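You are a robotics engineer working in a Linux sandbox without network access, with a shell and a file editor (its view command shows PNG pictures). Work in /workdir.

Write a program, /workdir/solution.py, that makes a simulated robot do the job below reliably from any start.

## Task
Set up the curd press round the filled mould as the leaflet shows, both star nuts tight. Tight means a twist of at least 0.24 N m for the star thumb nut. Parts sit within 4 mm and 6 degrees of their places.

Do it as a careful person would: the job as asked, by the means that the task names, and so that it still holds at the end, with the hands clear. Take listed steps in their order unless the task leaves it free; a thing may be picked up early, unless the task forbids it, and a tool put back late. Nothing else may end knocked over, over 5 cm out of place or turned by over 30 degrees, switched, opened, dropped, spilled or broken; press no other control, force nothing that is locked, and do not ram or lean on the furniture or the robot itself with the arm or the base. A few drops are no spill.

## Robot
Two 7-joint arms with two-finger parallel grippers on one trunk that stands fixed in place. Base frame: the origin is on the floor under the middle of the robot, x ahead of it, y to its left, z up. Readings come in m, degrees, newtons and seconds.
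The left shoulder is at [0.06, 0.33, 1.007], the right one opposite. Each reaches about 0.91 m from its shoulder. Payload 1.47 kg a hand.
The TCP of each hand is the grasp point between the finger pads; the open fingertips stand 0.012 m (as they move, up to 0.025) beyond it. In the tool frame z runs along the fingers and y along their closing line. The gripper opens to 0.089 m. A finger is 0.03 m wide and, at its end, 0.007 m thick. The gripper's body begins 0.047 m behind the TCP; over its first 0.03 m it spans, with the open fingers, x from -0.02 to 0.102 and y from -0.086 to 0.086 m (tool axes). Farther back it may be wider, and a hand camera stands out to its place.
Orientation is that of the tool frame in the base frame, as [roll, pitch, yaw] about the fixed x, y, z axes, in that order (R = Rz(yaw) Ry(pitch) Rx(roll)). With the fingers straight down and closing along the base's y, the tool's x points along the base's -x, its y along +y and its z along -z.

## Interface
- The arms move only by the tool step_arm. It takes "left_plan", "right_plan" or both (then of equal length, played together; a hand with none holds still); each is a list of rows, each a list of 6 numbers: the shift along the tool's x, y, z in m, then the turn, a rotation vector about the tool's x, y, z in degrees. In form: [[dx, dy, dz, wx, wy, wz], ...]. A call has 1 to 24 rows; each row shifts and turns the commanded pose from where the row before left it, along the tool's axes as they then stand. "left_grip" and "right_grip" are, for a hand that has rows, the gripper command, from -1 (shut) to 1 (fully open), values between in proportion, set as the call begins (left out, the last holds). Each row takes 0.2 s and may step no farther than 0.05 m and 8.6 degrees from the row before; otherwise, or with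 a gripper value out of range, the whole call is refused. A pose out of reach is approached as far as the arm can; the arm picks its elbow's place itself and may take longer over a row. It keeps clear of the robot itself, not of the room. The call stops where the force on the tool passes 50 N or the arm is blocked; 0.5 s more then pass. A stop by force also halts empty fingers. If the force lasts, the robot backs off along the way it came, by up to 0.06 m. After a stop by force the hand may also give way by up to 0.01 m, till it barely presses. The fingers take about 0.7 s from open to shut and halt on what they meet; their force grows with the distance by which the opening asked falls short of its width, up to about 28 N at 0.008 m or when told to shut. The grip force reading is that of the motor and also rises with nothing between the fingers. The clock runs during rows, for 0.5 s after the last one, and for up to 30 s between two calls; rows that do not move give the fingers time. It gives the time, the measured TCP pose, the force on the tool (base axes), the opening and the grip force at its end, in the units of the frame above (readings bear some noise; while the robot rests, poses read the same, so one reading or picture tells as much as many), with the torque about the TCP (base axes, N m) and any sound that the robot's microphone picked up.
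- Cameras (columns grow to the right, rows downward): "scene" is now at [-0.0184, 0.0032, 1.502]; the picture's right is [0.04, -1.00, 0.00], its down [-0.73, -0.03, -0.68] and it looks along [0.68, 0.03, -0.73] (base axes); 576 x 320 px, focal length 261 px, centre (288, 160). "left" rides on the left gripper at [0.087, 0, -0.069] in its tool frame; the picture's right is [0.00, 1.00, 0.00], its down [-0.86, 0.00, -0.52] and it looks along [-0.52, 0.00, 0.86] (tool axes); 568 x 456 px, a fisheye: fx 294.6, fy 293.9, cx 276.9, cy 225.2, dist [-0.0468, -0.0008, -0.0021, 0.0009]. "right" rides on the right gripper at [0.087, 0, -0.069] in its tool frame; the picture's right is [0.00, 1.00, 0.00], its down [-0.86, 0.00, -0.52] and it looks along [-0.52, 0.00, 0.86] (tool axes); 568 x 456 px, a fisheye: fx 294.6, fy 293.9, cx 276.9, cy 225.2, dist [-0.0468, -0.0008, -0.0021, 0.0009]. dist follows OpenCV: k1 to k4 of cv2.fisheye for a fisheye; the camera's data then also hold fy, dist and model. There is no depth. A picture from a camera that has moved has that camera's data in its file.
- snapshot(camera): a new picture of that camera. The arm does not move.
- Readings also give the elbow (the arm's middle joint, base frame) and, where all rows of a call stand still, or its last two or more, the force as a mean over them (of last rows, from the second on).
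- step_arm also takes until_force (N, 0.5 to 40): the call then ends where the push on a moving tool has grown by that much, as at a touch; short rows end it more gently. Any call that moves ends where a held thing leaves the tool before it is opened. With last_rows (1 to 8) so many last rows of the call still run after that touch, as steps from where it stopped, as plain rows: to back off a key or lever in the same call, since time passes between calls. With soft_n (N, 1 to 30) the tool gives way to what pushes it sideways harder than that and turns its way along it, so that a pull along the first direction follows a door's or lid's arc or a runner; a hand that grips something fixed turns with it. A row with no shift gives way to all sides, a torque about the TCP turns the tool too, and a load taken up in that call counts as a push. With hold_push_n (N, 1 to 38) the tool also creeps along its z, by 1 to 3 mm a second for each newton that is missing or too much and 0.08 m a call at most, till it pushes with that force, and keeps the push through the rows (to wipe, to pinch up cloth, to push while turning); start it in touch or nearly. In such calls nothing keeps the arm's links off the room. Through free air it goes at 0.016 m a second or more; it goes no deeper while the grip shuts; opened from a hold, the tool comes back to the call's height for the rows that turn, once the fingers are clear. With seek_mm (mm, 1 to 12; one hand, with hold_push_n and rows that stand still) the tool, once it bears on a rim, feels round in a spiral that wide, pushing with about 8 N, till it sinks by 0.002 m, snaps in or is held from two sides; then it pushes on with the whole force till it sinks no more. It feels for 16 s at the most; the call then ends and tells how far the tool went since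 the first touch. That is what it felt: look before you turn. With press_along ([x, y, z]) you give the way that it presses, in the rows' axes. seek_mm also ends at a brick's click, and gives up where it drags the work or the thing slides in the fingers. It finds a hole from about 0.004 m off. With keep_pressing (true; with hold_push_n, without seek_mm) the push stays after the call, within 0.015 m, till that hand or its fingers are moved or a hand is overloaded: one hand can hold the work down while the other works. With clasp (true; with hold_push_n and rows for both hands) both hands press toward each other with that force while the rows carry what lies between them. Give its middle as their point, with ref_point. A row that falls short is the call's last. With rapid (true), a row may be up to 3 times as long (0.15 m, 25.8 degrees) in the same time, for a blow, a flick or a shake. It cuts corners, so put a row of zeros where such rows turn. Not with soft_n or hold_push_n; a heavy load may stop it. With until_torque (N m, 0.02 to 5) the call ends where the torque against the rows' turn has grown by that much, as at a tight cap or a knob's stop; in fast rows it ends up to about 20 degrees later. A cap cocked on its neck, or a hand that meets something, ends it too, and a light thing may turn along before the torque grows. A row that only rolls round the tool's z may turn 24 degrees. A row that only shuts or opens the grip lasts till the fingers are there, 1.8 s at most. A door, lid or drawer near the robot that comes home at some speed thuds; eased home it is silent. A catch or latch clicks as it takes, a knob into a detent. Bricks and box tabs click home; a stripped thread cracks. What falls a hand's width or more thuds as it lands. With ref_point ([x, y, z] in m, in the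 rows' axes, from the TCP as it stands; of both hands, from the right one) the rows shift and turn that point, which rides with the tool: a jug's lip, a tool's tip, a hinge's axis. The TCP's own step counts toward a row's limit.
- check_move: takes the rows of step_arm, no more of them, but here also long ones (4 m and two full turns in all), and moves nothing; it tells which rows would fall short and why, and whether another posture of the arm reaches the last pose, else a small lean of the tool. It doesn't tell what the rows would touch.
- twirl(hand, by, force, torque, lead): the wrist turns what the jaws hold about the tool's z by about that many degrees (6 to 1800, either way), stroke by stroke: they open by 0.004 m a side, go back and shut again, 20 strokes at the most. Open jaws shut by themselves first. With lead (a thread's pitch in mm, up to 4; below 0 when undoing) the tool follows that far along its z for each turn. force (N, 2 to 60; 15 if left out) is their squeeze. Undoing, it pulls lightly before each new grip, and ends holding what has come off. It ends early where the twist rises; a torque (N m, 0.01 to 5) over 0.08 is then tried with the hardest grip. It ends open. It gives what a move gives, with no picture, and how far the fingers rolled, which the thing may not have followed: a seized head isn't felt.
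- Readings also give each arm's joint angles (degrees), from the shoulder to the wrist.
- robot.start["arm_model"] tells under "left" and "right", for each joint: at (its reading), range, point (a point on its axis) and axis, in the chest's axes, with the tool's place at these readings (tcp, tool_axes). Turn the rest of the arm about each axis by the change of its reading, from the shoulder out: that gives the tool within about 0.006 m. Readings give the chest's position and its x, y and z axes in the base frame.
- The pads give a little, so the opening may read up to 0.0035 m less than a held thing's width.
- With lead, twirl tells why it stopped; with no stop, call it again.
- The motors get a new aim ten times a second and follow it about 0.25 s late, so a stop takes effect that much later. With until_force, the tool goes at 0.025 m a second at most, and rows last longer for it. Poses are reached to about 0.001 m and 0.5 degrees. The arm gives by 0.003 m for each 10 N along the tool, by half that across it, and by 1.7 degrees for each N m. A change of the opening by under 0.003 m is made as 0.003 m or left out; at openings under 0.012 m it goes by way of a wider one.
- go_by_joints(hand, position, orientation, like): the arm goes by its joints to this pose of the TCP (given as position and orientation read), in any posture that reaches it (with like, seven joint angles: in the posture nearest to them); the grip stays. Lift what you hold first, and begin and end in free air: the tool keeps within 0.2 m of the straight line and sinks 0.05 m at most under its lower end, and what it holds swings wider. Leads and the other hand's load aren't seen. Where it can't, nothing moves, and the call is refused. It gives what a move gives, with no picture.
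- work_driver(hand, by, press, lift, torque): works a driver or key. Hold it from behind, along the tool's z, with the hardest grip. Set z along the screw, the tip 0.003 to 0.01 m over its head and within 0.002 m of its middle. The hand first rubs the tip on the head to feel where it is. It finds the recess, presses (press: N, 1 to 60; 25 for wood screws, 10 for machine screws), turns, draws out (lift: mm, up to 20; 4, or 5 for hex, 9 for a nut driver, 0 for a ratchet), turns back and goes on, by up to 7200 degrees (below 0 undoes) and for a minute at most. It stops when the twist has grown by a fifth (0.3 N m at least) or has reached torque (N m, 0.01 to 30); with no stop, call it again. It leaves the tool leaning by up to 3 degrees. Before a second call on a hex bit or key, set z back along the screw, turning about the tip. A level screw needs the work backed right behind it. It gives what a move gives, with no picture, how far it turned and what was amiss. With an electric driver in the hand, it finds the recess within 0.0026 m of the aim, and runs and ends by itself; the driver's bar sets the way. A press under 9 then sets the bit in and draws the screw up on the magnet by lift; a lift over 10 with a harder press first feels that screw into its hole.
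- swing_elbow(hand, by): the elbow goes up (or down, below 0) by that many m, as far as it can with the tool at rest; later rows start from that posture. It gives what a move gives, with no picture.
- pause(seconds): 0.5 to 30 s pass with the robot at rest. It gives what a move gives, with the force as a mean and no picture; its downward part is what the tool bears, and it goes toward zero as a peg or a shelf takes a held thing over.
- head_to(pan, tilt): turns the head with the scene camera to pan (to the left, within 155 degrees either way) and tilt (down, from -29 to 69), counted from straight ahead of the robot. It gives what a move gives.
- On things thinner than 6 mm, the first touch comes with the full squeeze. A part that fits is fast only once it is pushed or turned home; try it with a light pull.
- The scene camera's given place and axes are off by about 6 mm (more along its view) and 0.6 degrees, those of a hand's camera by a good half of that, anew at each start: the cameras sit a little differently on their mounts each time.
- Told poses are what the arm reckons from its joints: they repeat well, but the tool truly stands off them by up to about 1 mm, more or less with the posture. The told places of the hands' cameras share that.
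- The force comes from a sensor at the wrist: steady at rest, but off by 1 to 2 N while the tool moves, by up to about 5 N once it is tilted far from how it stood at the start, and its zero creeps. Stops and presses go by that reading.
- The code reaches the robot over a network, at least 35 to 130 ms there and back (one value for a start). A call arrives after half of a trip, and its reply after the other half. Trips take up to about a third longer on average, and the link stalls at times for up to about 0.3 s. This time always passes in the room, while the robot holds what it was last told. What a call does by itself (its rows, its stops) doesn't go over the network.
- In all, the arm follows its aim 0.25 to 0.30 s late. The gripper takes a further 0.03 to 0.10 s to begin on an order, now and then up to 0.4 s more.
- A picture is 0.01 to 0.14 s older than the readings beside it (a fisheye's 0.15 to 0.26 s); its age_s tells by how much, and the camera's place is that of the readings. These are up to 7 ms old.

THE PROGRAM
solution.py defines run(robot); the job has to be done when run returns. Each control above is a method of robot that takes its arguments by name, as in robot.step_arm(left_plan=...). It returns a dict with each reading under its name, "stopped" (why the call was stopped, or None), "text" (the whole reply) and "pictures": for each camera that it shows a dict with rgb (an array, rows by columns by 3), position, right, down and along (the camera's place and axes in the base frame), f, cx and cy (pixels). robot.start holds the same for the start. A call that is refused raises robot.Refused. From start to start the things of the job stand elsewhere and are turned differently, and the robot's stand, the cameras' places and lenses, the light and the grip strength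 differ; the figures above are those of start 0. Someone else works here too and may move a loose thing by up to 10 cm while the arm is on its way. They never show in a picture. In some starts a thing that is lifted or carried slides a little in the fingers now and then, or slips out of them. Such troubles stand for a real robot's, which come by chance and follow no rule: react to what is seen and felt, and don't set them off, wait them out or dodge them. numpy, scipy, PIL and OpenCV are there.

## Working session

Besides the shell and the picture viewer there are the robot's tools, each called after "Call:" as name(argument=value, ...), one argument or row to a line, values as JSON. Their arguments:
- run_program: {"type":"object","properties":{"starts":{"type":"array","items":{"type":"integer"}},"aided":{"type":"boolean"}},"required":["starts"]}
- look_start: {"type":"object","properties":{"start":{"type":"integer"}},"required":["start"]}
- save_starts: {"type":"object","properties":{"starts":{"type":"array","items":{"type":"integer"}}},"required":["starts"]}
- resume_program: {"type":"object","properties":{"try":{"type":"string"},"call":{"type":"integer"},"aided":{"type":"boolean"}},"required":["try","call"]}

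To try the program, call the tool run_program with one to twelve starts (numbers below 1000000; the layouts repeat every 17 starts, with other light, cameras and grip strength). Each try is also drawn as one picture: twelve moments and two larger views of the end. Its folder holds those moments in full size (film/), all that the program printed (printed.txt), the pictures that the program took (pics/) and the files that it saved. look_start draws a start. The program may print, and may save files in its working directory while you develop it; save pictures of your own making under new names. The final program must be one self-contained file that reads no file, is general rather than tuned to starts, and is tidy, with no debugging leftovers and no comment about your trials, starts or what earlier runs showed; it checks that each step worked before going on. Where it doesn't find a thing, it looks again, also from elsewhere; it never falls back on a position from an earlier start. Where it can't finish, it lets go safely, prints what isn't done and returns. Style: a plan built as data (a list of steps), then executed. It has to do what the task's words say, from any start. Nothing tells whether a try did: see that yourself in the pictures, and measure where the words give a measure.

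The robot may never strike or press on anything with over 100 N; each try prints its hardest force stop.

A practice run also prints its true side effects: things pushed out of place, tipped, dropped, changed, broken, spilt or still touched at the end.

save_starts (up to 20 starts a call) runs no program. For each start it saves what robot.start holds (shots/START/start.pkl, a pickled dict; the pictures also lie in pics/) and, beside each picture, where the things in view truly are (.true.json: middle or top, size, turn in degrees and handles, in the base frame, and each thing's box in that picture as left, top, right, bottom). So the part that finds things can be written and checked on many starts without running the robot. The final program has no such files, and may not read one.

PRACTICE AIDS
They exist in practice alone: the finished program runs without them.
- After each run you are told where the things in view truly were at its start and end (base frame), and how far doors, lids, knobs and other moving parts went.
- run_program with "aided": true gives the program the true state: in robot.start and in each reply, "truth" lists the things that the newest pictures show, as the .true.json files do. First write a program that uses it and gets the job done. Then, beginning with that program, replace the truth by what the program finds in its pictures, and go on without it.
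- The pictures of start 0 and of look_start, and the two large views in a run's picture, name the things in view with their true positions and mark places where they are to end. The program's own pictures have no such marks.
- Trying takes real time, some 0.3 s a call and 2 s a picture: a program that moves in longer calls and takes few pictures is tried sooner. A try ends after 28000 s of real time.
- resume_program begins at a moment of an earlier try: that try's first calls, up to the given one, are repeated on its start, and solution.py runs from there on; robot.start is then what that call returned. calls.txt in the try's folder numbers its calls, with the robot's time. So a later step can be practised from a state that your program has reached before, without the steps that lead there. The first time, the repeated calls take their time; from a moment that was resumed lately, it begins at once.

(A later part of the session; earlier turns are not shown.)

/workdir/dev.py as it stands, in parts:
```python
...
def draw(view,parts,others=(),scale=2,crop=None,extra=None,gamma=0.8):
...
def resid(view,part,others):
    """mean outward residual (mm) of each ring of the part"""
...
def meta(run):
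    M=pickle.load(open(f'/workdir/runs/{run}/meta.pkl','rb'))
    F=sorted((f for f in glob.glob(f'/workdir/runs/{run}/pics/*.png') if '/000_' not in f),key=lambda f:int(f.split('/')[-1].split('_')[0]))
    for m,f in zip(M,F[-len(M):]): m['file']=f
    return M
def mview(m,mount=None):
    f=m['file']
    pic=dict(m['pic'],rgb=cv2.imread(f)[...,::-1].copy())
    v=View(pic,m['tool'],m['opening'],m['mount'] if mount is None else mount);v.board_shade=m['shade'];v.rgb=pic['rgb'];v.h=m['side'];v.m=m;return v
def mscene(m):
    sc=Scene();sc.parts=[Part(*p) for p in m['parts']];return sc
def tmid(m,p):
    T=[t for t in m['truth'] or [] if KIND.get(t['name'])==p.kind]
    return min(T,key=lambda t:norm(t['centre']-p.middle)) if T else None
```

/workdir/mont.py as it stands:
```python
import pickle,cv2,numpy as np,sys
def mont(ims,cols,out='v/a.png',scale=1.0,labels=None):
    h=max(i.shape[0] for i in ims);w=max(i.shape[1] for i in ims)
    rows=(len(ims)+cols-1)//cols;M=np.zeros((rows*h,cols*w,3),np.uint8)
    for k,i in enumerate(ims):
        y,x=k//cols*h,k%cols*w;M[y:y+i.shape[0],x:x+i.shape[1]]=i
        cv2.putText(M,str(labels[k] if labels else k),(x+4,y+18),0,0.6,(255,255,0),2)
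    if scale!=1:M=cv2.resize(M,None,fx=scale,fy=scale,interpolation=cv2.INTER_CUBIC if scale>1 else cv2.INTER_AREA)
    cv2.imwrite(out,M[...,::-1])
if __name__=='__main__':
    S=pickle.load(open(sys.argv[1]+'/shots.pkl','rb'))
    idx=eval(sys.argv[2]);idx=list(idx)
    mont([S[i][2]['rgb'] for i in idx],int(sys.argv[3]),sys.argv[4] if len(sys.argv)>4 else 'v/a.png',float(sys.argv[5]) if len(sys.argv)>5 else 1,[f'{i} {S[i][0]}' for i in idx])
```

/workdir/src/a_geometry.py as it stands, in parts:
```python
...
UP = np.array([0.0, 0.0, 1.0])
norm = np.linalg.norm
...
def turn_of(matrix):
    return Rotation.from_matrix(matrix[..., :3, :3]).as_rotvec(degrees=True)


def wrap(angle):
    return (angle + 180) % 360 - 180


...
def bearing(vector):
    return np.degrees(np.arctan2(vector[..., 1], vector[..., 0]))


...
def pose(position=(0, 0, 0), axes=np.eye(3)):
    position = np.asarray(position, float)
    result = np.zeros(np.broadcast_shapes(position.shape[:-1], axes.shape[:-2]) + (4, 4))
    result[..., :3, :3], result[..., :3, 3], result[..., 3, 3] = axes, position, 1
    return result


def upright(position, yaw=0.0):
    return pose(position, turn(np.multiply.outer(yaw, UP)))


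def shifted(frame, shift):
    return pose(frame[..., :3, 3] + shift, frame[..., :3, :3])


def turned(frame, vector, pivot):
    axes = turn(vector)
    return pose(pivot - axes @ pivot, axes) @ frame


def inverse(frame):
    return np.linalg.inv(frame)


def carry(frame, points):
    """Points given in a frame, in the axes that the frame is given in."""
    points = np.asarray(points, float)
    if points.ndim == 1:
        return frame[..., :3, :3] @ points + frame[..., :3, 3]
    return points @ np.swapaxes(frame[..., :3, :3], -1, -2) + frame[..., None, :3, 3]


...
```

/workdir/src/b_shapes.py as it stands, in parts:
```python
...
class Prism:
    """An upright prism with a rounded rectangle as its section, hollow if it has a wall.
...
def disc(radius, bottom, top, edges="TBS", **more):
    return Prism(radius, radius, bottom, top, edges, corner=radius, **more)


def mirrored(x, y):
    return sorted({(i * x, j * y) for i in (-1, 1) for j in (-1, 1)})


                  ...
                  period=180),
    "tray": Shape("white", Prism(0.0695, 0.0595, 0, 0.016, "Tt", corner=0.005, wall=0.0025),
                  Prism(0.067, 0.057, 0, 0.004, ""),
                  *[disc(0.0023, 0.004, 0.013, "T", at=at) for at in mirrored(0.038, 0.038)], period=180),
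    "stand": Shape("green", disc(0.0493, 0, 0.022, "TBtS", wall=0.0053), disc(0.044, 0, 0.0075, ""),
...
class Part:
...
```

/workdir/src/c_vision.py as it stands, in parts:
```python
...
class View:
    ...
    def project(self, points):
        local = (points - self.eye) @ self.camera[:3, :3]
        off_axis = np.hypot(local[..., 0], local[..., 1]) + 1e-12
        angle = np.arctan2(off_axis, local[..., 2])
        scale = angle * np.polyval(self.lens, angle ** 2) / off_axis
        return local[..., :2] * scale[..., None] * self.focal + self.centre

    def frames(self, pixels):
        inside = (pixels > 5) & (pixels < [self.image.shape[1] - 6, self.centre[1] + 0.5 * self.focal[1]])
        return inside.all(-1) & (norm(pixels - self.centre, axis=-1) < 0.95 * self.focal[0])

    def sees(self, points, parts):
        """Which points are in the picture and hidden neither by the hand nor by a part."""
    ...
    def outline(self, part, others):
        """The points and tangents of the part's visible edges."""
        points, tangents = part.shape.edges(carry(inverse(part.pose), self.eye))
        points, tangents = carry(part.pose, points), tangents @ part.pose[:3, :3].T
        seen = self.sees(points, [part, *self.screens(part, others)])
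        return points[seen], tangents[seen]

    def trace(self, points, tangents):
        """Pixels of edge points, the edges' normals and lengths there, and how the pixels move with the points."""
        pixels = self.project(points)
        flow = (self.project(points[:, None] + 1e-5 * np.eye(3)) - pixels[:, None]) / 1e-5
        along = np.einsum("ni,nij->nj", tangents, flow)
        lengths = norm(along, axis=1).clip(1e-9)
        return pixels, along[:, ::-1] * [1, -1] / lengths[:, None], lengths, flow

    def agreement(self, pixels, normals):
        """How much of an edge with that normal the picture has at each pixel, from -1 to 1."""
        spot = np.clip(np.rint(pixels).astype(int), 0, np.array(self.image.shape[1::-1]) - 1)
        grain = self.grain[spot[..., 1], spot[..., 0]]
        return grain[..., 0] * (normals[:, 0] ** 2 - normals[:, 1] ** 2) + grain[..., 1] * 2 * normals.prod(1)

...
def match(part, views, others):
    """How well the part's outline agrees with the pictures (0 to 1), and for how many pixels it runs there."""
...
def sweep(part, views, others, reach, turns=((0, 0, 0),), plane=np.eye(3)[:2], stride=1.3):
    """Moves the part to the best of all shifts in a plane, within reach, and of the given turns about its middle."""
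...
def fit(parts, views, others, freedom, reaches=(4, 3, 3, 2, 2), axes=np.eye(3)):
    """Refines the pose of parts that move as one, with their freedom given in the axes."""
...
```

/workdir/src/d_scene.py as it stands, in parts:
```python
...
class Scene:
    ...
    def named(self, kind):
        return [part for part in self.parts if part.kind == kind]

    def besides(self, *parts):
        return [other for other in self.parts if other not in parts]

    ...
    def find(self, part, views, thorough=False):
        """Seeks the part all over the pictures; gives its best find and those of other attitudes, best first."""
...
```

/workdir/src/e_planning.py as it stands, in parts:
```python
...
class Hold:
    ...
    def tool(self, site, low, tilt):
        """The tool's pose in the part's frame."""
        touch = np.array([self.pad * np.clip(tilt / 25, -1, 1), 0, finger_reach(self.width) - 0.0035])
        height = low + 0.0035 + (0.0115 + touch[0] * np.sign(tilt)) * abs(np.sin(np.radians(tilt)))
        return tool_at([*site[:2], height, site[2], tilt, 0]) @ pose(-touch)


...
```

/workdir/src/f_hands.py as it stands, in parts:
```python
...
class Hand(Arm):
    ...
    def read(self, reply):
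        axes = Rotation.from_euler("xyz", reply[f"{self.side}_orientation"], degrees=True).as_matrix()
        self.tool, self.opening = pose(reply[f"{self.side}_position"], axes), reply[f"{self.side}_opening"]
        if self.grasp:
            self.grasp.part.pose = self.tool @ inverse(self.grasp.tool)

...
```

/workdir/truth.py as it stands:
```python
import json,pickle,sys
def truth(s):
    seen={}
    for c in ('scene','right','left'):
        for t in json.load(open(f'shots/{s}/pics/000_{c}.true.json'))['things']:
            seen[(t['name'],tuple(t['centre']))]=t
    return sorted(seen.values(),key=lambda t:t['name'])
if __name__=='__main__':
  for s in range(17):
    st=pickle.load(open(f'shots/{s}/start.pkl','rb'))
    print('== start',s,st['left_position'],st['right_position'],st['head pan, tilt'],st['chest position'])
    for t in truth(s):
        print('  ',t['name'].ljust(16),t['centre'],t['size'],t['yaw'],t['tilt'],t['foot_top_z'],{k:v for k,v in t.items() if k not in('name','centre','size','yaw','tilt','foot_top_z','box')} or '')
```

View /workdir/v/a.png

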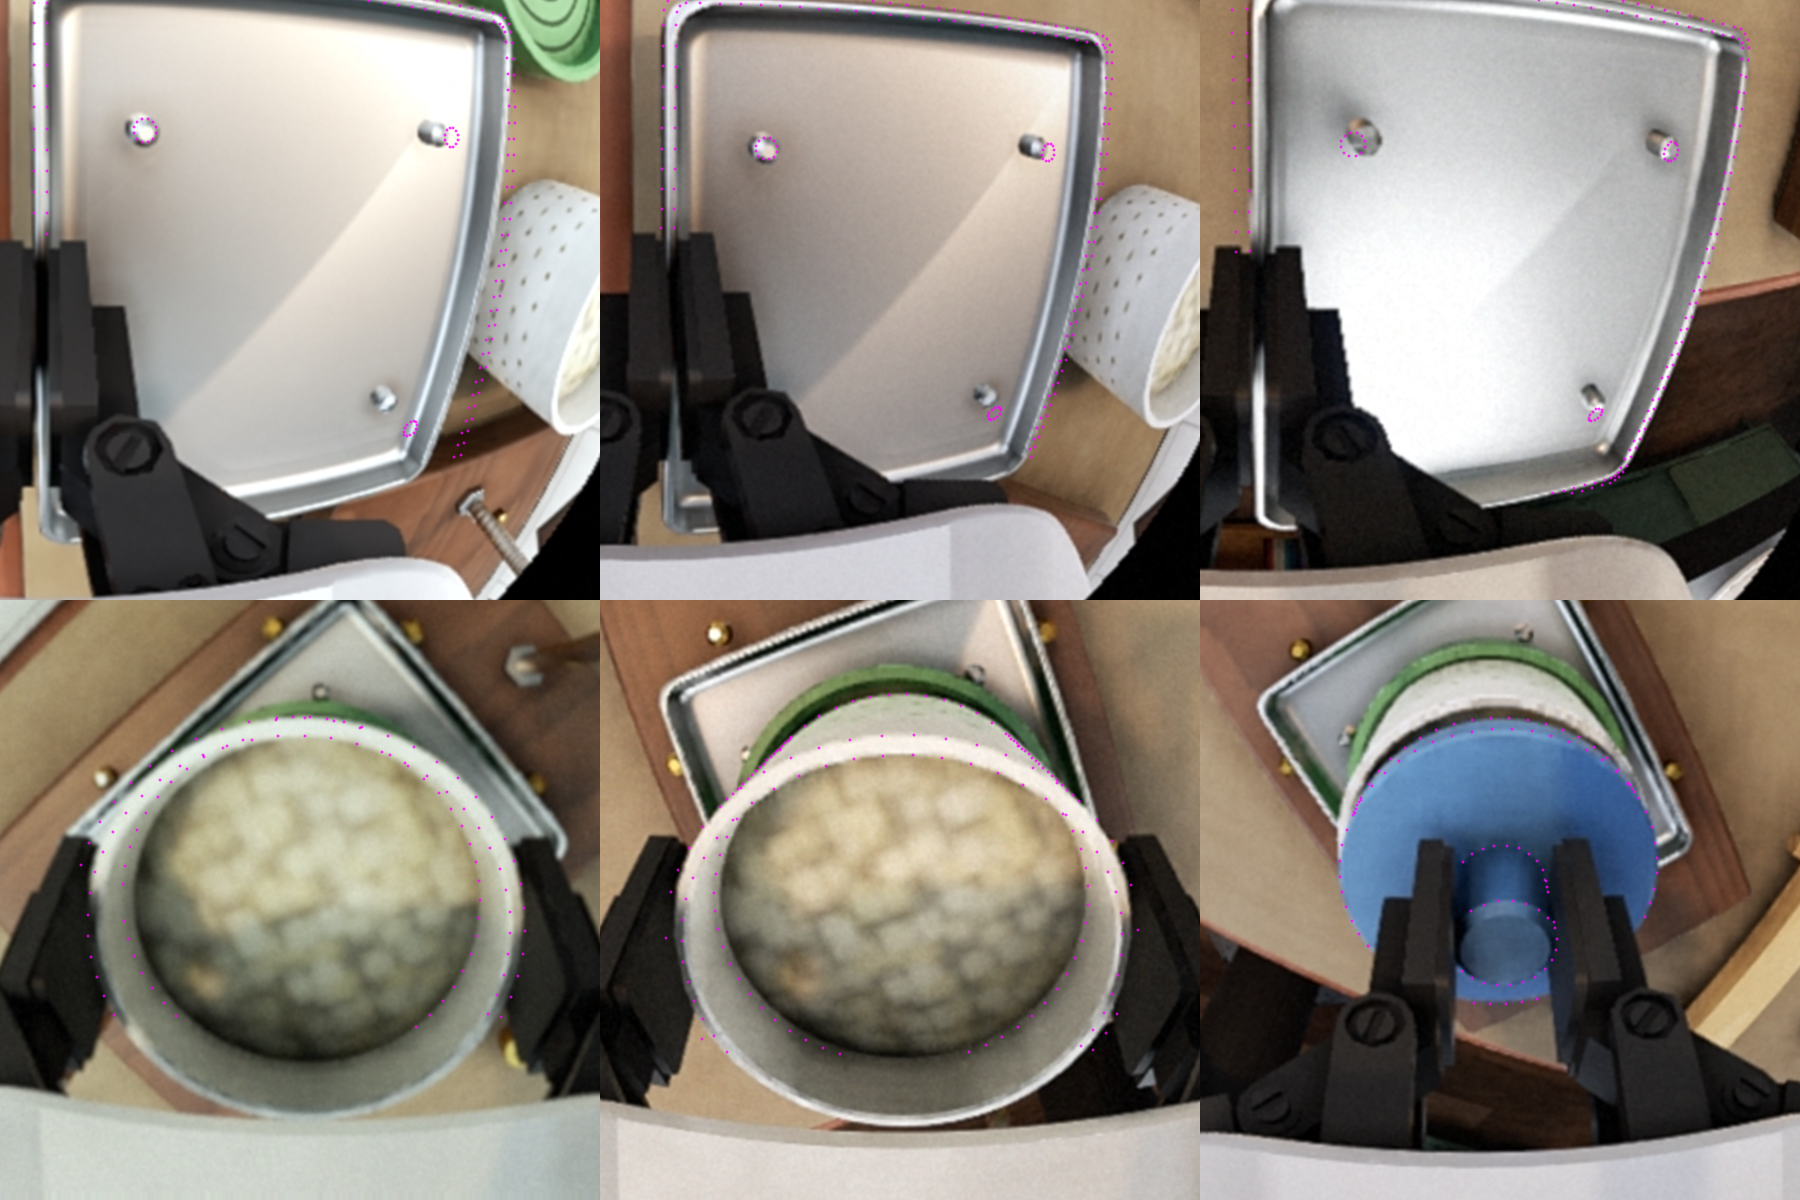

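```bash
cd /workdir && cat > q.py <<'E'
from dev import *
ims=[];rng=np.random.default_rng(0)
for run,n in(('018_start0',62),('018_start7',59),('018_start9',58),('018_start12',59),('018_start0',201),('018_start9',161)):
    for m in meta(run):
        if m['n']==n:
            sc=mscene(m);p=sc.parts[m['held']];v=mview(m);t=tmid(m,p);R=[]
            ax=v.tool[:3,:3];pads=carry(v.tool,(0,0,0.018))
            for i in range(120):
                q=Part(p.kind,shifted(turned(p.pose,ax@rng.normal(0,(2,2,1)),pads),ax@rng.normal(0,(0.002,0.0005,0.002))))
                fit([q],[v],sc.besides(p),(0.002,0.001,0.002,2,2,2),axes=ax);R.append((match(q,[v],sc.besides(p))[0],q))
            R.sort(key=lambda r:-r[0]);print(run,n,t['tilt'])
            for s,q in R[:1]+R[5:30:8]: print(f'  {s:.2f}',((t['centre']-q.middle)*1e3).round(1),(turn_of(q.pose@inverse(p.pose))@ax).round(1),((carry(q.pose@inverse(p.pose),pads)-pads)@ax*1e3).round(1))
            print('  ',resid(v,R[0][1],[]))
            ims.append(draw(v,[R[0][1]],[],2,(None,150),gamma=1))
cv2.imwrite('v/a.png',np.vstack([np.hstack(ims[:3]),np.hstack(ims[3:])])[...,::-1])
E
OMP_NUM_THREADS=1 python3 q.py
```

```text
018_start0 62 2
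  0.81 [-0.2  2.4  2.9] [3.5 0.6 0.6] [-0.9  0.7  2.6]
  0.73 [-0.1  2.3  1.5] [3.6 1.6 1.1] [0.1 0.6 1.1]
  0.68 [0.3 2.7 0.8] [2.3 0.  0.3] [-0.6  0.   1.8]
  0.63 [1.5 2.7 0.1] [-0.8  3.5 -0.6] [-1.7 -1.7  3.7]
  0.55 [1.8 0.3 0.4] [1.5 0.6 0.1] [ 1.4 -1.7  3. ]
   0T:-0.03(1.0) 0t:+0.22(1.0) 2T:-0.35(0.8) 4T:-0.67(0.9) 5T:-0.16(0.8)
018_start7 59 1
  0.78 [ 2.2 -1.6  2.4] [-0.  -1.9 -0.1] [-1.  -2.   4.6]
  0.72 [ 0.6 -1.5  4.5] [ 2.7 -0.7  1.1] [-0.6  0.1  3.6]
  0.66 [ 1.1  1.  -0.6] [ 2.4 -1.1  2. ] [-0.3 -0.3 -1.7]
  0.61 [ 0.4 -2.   2.2] [ 0.6  1.3 -1.6] [-2.4 -0.3  3.5]
  0.58 [0.6 4.5 2. ] [-2.3  3.2  0.9] [-6.  -0.5  3.7]
   0T:-0.63(1.0) 0t:+0.11(1.0) 2T:-0.51(0.7) 4T:+0.09(1.0) 5T:+0.26(0.9)
018_start9 58 2
  0.87 [ 1.5 -0.6  0.8] [ 1.  -0.  -0.3] [-1.7  0.3  1.8]
  0.83 [ 0.7 -0.5  1.4] [ 0.3 -1.1  0.9] [0.3 0.4 3.3]
  0.80 [-0.4 -0.6 -0.9] [ 0.9  0.2 -0.4] [0.4 0.2 0.6]
  0.78 [ 1.4 -0.6 -0.4] [ 0.1 -0.  -0.4] [-1.5  0.2  1.5]
  0.75 [ 1.4 -0.9 -0.7] [-0.2 -0.8  0.1] [-0.9 -0.1  1.6]
   0T:-0.09(1.0) 0t:+0.04(1.0) 2T:-0.85(0.9) 4T:-0.37(0.7) 5T:-0.34(0.9)
018_start12 59 1
  0.88 [-0.2 -3.8  0.3] [-0.5 -1.3  0.2] [-1.   0.5  0.7]
  0.86 [-0.2 -3.6  2.6] [-0.8  0.5  0.3] [-1.   0.5  2.8]
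  0.81 [ 0.  -2.5 -1.7] [-1.8  1.9  0.2] [-0.   0.6 -2.6]
  0.79 [-0.3 -1.1  0.9] [-0.8  0.   0.1] [1.7 0.4 1. ]
  0.77 [-0.2 -1.8  1.8] [-0.  -2.5  0.1] [1.2 0.6 2.6]
   0T:-0.04(1.0) 0t:+0.05(1.0) 2T:-0.18(0.8) 3T:-0.32(0.9) 4T:+0.08(0.6)
018_start0 201 2
  0.88 [ 0.6 -0.4 -0. ] [-0.4 -1.   0.9] [-1.5  0.2  4.3]
  0.85 [ 0.6 -0.5  0.2] [-0.7 -1.4  1.5] [-1.7  0.3  4.5]
  0.82 [-0.1  0.4 -1.3] [-0.9  0.8  0.5] [0.  0.3 3.3]
  0.77 [ 0.9 -0.3 -1. ] [-3.5 -0.7  1.1] [-1.2  0.4  3.3]
  0.74 [ 0.6 -1.  -3.2] [ 0.7 -2.4 -0.5] [-0.2 -0.5  1.7]
   0T:+0.30(1.0) 0t:+0.06(0.9) 1T:-0.07(1.0)
018_start9 161 1
  0.88 [ 0.4 -0.9  0.9] [-1.7  0.9  1. ] [-1.6  0.3  2. ]
  0.86 [ 0.4 -0.8  0.9] [-1.   0.9  0.1] [-1.6  0.3  2. ]
  0.85 [ 0.4 -0.7  0. ] [-1.2  1.   1. ] [-1.2  0.5  1.3]
  0.83 [ 0.1 -1.  -0.3] [ 0.1  0.9 -0.2] [-1. -0.  1.]
  0.72 [ 0.3 -2.  -1.6] [ 2.1 -0.5 -0.9] [-1.1 -0.6 -0.2]
   0T:-0.03(1.0) 0B:+0.05(1.0) 0t:+0.04(1.0) 1T:-0.09(0.9)
```

View /workdir/v/a.png

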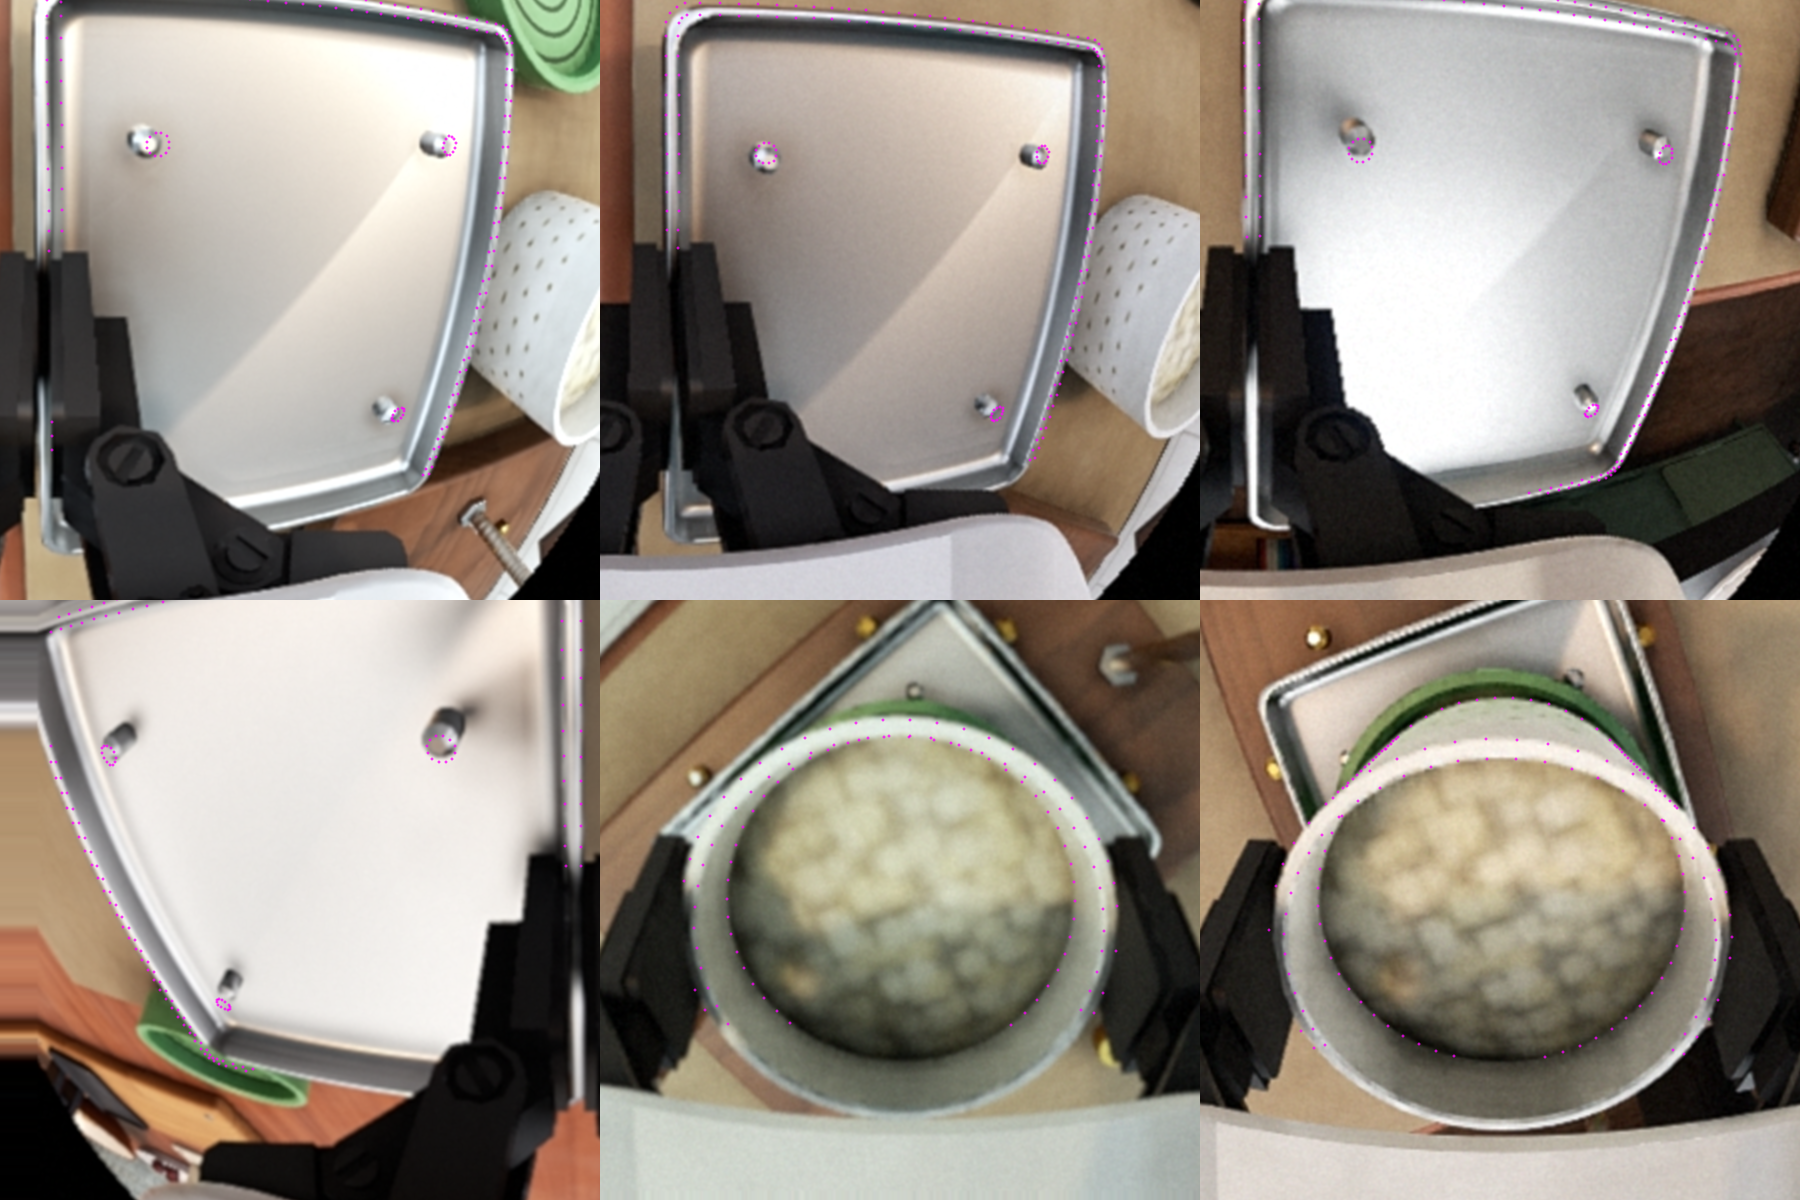

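```bash
cd /workdir && cat > q.py <<'E'
from dev import *
V=[]
for run in sorted(glob.glob('runs/018*')):
    for m in meta(run[5:]):
        sc=mscene(m)
        if m['caller']=='overview' or not sc.named('tray'): continue
        p=sc.named('tray')[0];t=tmid(m,p)
        if not t or t['tilt']>0 or (m['held'] is not None and sc.parts[m['held']] is p): continue
        yaw=t['yaw'] if abs(wrap(2*(t['yaw']-bearing(p.pose[:3,0]))))>1.2 else bearing(p.pose[:3,0])
        p.pose=upright(np.array(t['centre'])-UP*0.008,yaw);v=mview(m)
        if norm(v.eye-p.middle)<0.26 and v.frames(v.project(p.middle)): V.append((v,p,sc))
print(len(V),t)
def score(pr,which):
    tot=L=0
    for v,p,sc in V:
        for q in pr:
            P,T=q.outline(0,q.top);P,T=carry(p.pose,P),T@p.pose[:3,:3].T
            out=np.cross(T,UP);near=((v.eye-P)*out).sum(1)>0
            ok=v.sees(P,[o for o in sc.parts if o is not p and o.kind not in('board','base')])&(near if which=='near' else ~near if which=='far' else True)
            if ok.any(): px,nr,l,_=v.trace(P[ok],T[ok]);tot+=v.agreement(px,nr)@l;L+=l.sum()
    return tot/L
V=V[::2]
for which in('near','far'):
    print(which,'rows z, cols half_y',np.arange(53,63,.7).round(1))
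    for z in (0,2,4,6,10,13,14,15,16,17): print(f'{z:2d}',' '.join(f'{100*score([Prism(h/1e3+.01,h/1e3,0,z/1e3,corner=0.005)],which):3.0f}' for h in np.arange(53,63,.7)))
for z in (3,4,5,10,11,12,13): print(z,[round(100*score([disc(r/1e3,0,z/1e3,at=at) for at in mirrored(.038,.038)],'')) for r in(1.7,2,2.3,2.6,3)])
E
OMP_NUM_THREADS=1 python3 q.py
```

```text
86 {'name': 'whey tray', 'centre': [0.671, -0.083, 0.797], 'size': [0.14, 0.12, 0.016], 'yaw': -14.0, 'tilt': 0, 'foot_top_z': [0.789, 0.805]}
near rows z, cols half_y [53.  53.7 54.4 55.1 55.8 56.5 57.2 57.9 58.6 59.3 60.  60.7 61.4 62.1 62.8]
 0  75  79  80  75  71  72  71  68  64  58  47  46  41  43  44
 2  72  78  82  79  78  75  72  70  66  66  51  42  35  38  42
 4  67  72  83  81  84  81  77  72  66  66  60  48  33  33  36
 6  65  67  78  81  82  83  85  80  70  66  62  55  37  29  32
10  44  56  69  77  71  82  82  92  89  84  70  54  47  38  30
13  37  43  54  65  70  77  77  85  87  92  88  68  53  41  36
14  36  42  52  60  63  73  77  83  83  90  89  76  58  43  38
15  35  41  49  56  59  66  77  83  81  88  89  80  67  46  39
16  33  38  49  52  56  61  73  82  83  83  88  82  74  54  41
17  31  38  47  51  50  57  67  79  84  79  85  83  77  60  45
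far rows z, cols half_y [53.  53.7 54.4 55.1 55.8 56.5 57.2 57.9 58.6 59.3 60.  60.7 61.4 62.1 62.8]
 0  60  61  64  72  74  77  77  72  69  70  68  70  70  70  68
 2  63  63  72  77  78  77  74  68  68  67  72  73  73  71  67
 4  65  69  76  79  79  77  70  64  66  72  76  75  72  69  63
 6  67  73  78  83  79  71  63  64  70  74  75  75  74  68  65
10  76  80  82  72  55  54  66  75  78  80  83  82  78  68  54
13  73  72  64  54  57  74  83  83  82  86  86  81  69  50  36
14  71  68  60  56  66  81  85  82  82  87  86  79  62  43  30
15  69  65  61  61  74  85  85  81  82  87  86  75  55  35  24
16  68  64  63  68  79  86  82  80  84  88  83  66  44  28  20
17  67  64  67  73  81  84  81  81  86  87  78  57  34  22  17
3 [14, 17, 21, 26, 28]
4 [18, 20, 25, 27, 29]
5 [14, 20, 25, 28, 28]
10 [13, 18, 21, 24, 26]
11 [11, 17, 20, 23, 25]
12 [14, 16, 17, 20, 20]
13 [16, 16, 19, 16, 16]
```

```bash
cd /workdir && grep -h "tray" runs/018_start{0,12}/log.txt | cut -c1-150 | head -24; python3 - <<'E'
p='/workdir/src/b_shapes.py';s=open(p).read()
s=s.replace('''Prism(0.0695, 0.0595, 0, 0.016, "Tt", corner=0.005, wall=0.0025),
                  Prism(0.067, 0.057, 0, 0.004, ""),
                  *[disc(0.0023, 0.004, 0.013, "T", at=at)''','''Prism(0.0696, 0.0596, 0, 0.0152, "Tt", corner=0.005, wall=0.0029),
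                  Prism(0.067, 0.057, 0, 0.004, ""),
                  *[disc(0.0025, 0.004, 0.0115, "TBS", at=at)''')
open(p,'w').write(s)
E
cat > q.py <<'E'
from dev import *
for run in sorted(glob.glob('runs/018*')):
    M=meta(run[5:])
    for i,m in enumerate(M):
        if m['caller']=='take' and m['held'] is not None and m['parts'][m['held']][0]=='tray':
            vs=[mview(x) for x in M[i-4:i-1]];sc=mscene(M[i-4]);p=sc.named('tray')[0];t=tmid(M[i-1],p);e=lambda:str(((t['centre']-p.middle)*1e3).round(1))+f' y{bearing(p.pose[:3,0]):.1f} t{p.tilt:.1f}'
            out=[e()];p.pose=sc.find(p,vs,True)[0].pose;out.append(e())
            v=mview(M[i-1]);sweep(p,[v],sc.parts,0.004);out.append(e());fit([p],[v],sc.parts,(0.002,0.002,0,0,0,1.5));out.append(e())
            print(run[5:],m['n'],t['yaw'],t['tilt'],out)
E
OMP_NUM_THREADS=1 python3 q.py
```

```text
  31   39.0 == 2 put the tray between the base's pins
  46   63.9  examined 3 tray [0.6049 0.2251 0.769 ] t0@0 y89.9 [true-est [ 0.1 -0.1  0. ] t0 y-90.0] like 0.70
  62   91.0   held tray [0.601  0.2233 0.8146] t9@84 y89.8 [true-est [ 2.   1.7 -3.6] t2 y-90.0] w 0.0032 d [ 0.3 -2.2 -0.2] [ 1.  -9.   0.5] m 0.66
  67  101.2   held tray [0.7309 0.0007 0.8292] t1@-81 y90.4 [true-est [ 2.1  2.3 -3.2] t10 y-89.0] w 0.0032 d [-0.2  0.3  0.2] [ 0.6  0.6 -0.4] m 0.82
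  72  104.9   held tray [ 0.7308 -0.0024  0.8263] t0@-28 y89.4 [true-est [ 2.2  2.4 -2.3] t9 y-91.0] w 0.0032 d [-0.3 -0.3  0.5] [ 0.4  0.2 -0. ] m 0.
  76  126.8   release tray [ 0.7298 -0.0032  0.799 ] t1@-89 y91.6 [true-est [ 3.2  3.2 25. ] t9 y-91.0] rel [-0.2  0.5 31.7]
  87  140.1  review tray [ 0.7312 -0.0015  0.7953] t0@0 y91.4 [true-est [ 0.8 -0.5  1.7] t0 y-89.0] rel [ 0.1 -0.3 28. ]
  87  140.1 == 3 put the draining stand in the tray
  31   44.9 == 2 put the tray between the base's pins
  46   72.7  examined 3 tray [0.6049 0.2256 0.769 ] t0@0 y90.0 [true-est [ 0.1 -0.6  0. ] t0 y-90.0] like 0.69
  59   94.4   held tray [0.6045 0.2291 0.8149] t10@-90 y89.6 [true-est [-0.5 -5.1 -2.9] t1 y-90.0] w 0.0028 d [-3.6  0.2 -2.1] [ 0.1 -9.7  0.2] m 0.76
  66  112.7   release tray [0.6203 0.2541 0.7806] t0@-25 y179.7 [true-est [-16.3 -30.1  31.4] t1 y-90.0] rel [311.   31.4  11.6]
  82  130.9  examined 3 tray [0.626  0.2548 0.769 ] t0@0 y-0.3 [true-est [ 0.  -0.8  0. ] t0 y0.0] like 0.74
  96  150.7   held tray [0.6251 0.2548 0.8128] t0@92 y-0.6 [true-est [ 0.9 -0.8 -0.8] t1 y0.0] w 0.0028 d [0.5 0.1 0. ] [-0.3  0.2  0.2] m 0.80
 102  161.0   held tray [ 0.6192 -0.0578  0.8234] t1@156 y-95.6 [true-est [-0.2 -3.2  1.6] t0 y-95.0] w 0.0028 d [-0.8  0.3  2.2] [ 1.   0.4 -0.1] m 0
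 106  164.4   held tray [ 0.6182 -0.0593  0.8253] t0@10 y-96.2 [true-est [-0.2 -3.7  2.7] t2 y-96.0] w 0.0028 d [-0.6  0.1  0.5] [-0.3 -0.2 -0. ] m 0.
 111  171.4   release tray [ 0.6182 -0.0589  0.794 ] t0@-132 y-96.7 [true-est [-0.2 -4.1 34. ] t2 y-96.0] rel [ 1.   0.5 26.7]
 123  185.6  review tray [ 0.6177 -0.0611  0.7953] t0@0 y-96.5 [true-est [ 0.3 -0.9  1.7] t0 y-96.0] rel [-0.9 -0.7 28. ]
 123  185.6 == 3 put the draining stand in the tray
018_start0 62 -90.0 0 ['[0.4 0.6 0.4] y89.8 t0.0', '[ 0.1 -0.   0.4] y89.9 t0.0', '[2.5 2.4 0.4] y89.9 t0.0', '[2.6 1.9 0.4] y90.1 t0.0']
018_start12 59 -90.0 0 ['[ 0.3 -3.7  0.4] y90.0 t0.0', '[ 0.  -0.6  0.4] y90.0 t0.0', '[ 0.7 -1.4  0.4] y90.0 t0.0', '[ 0.7 -1.3  0.4] y90.0 t0.0']
018_start12 96 0.0 0 ['[  5.7  -0.1 -11.2] y179.7 t0.2', '[-0.1 -0.8  0.4] y-0.3 t0.0', '[ 0.6 -1.5  0.4] y-0.3 t0.0', '[ 0.8 -1.3  0.4] y-0.1 t0.0']
018_start7 59 -90.0 0 ['[-0.8 -1.3  0.4] y89.8 t0.0', '[ 0.4 -0.   0.4] y90.2 t0.0', '[ 2.8 -1.7  0.4] y90.2 t0.0', '[ 2.6 -1.6  0.4] y89.9 t0.0']
018_start9 58 -1.0 0 ['[-1.1 -1.7  0.4] y-1.5 t0.0', '[ 0.1 -0.1  0.4] y-1.4 t0.0', '[ 0.8 -0.1  0.4] y-1.4 t0.0', '[0.8 0.3 0.4] y-1.4 t0.0']
```

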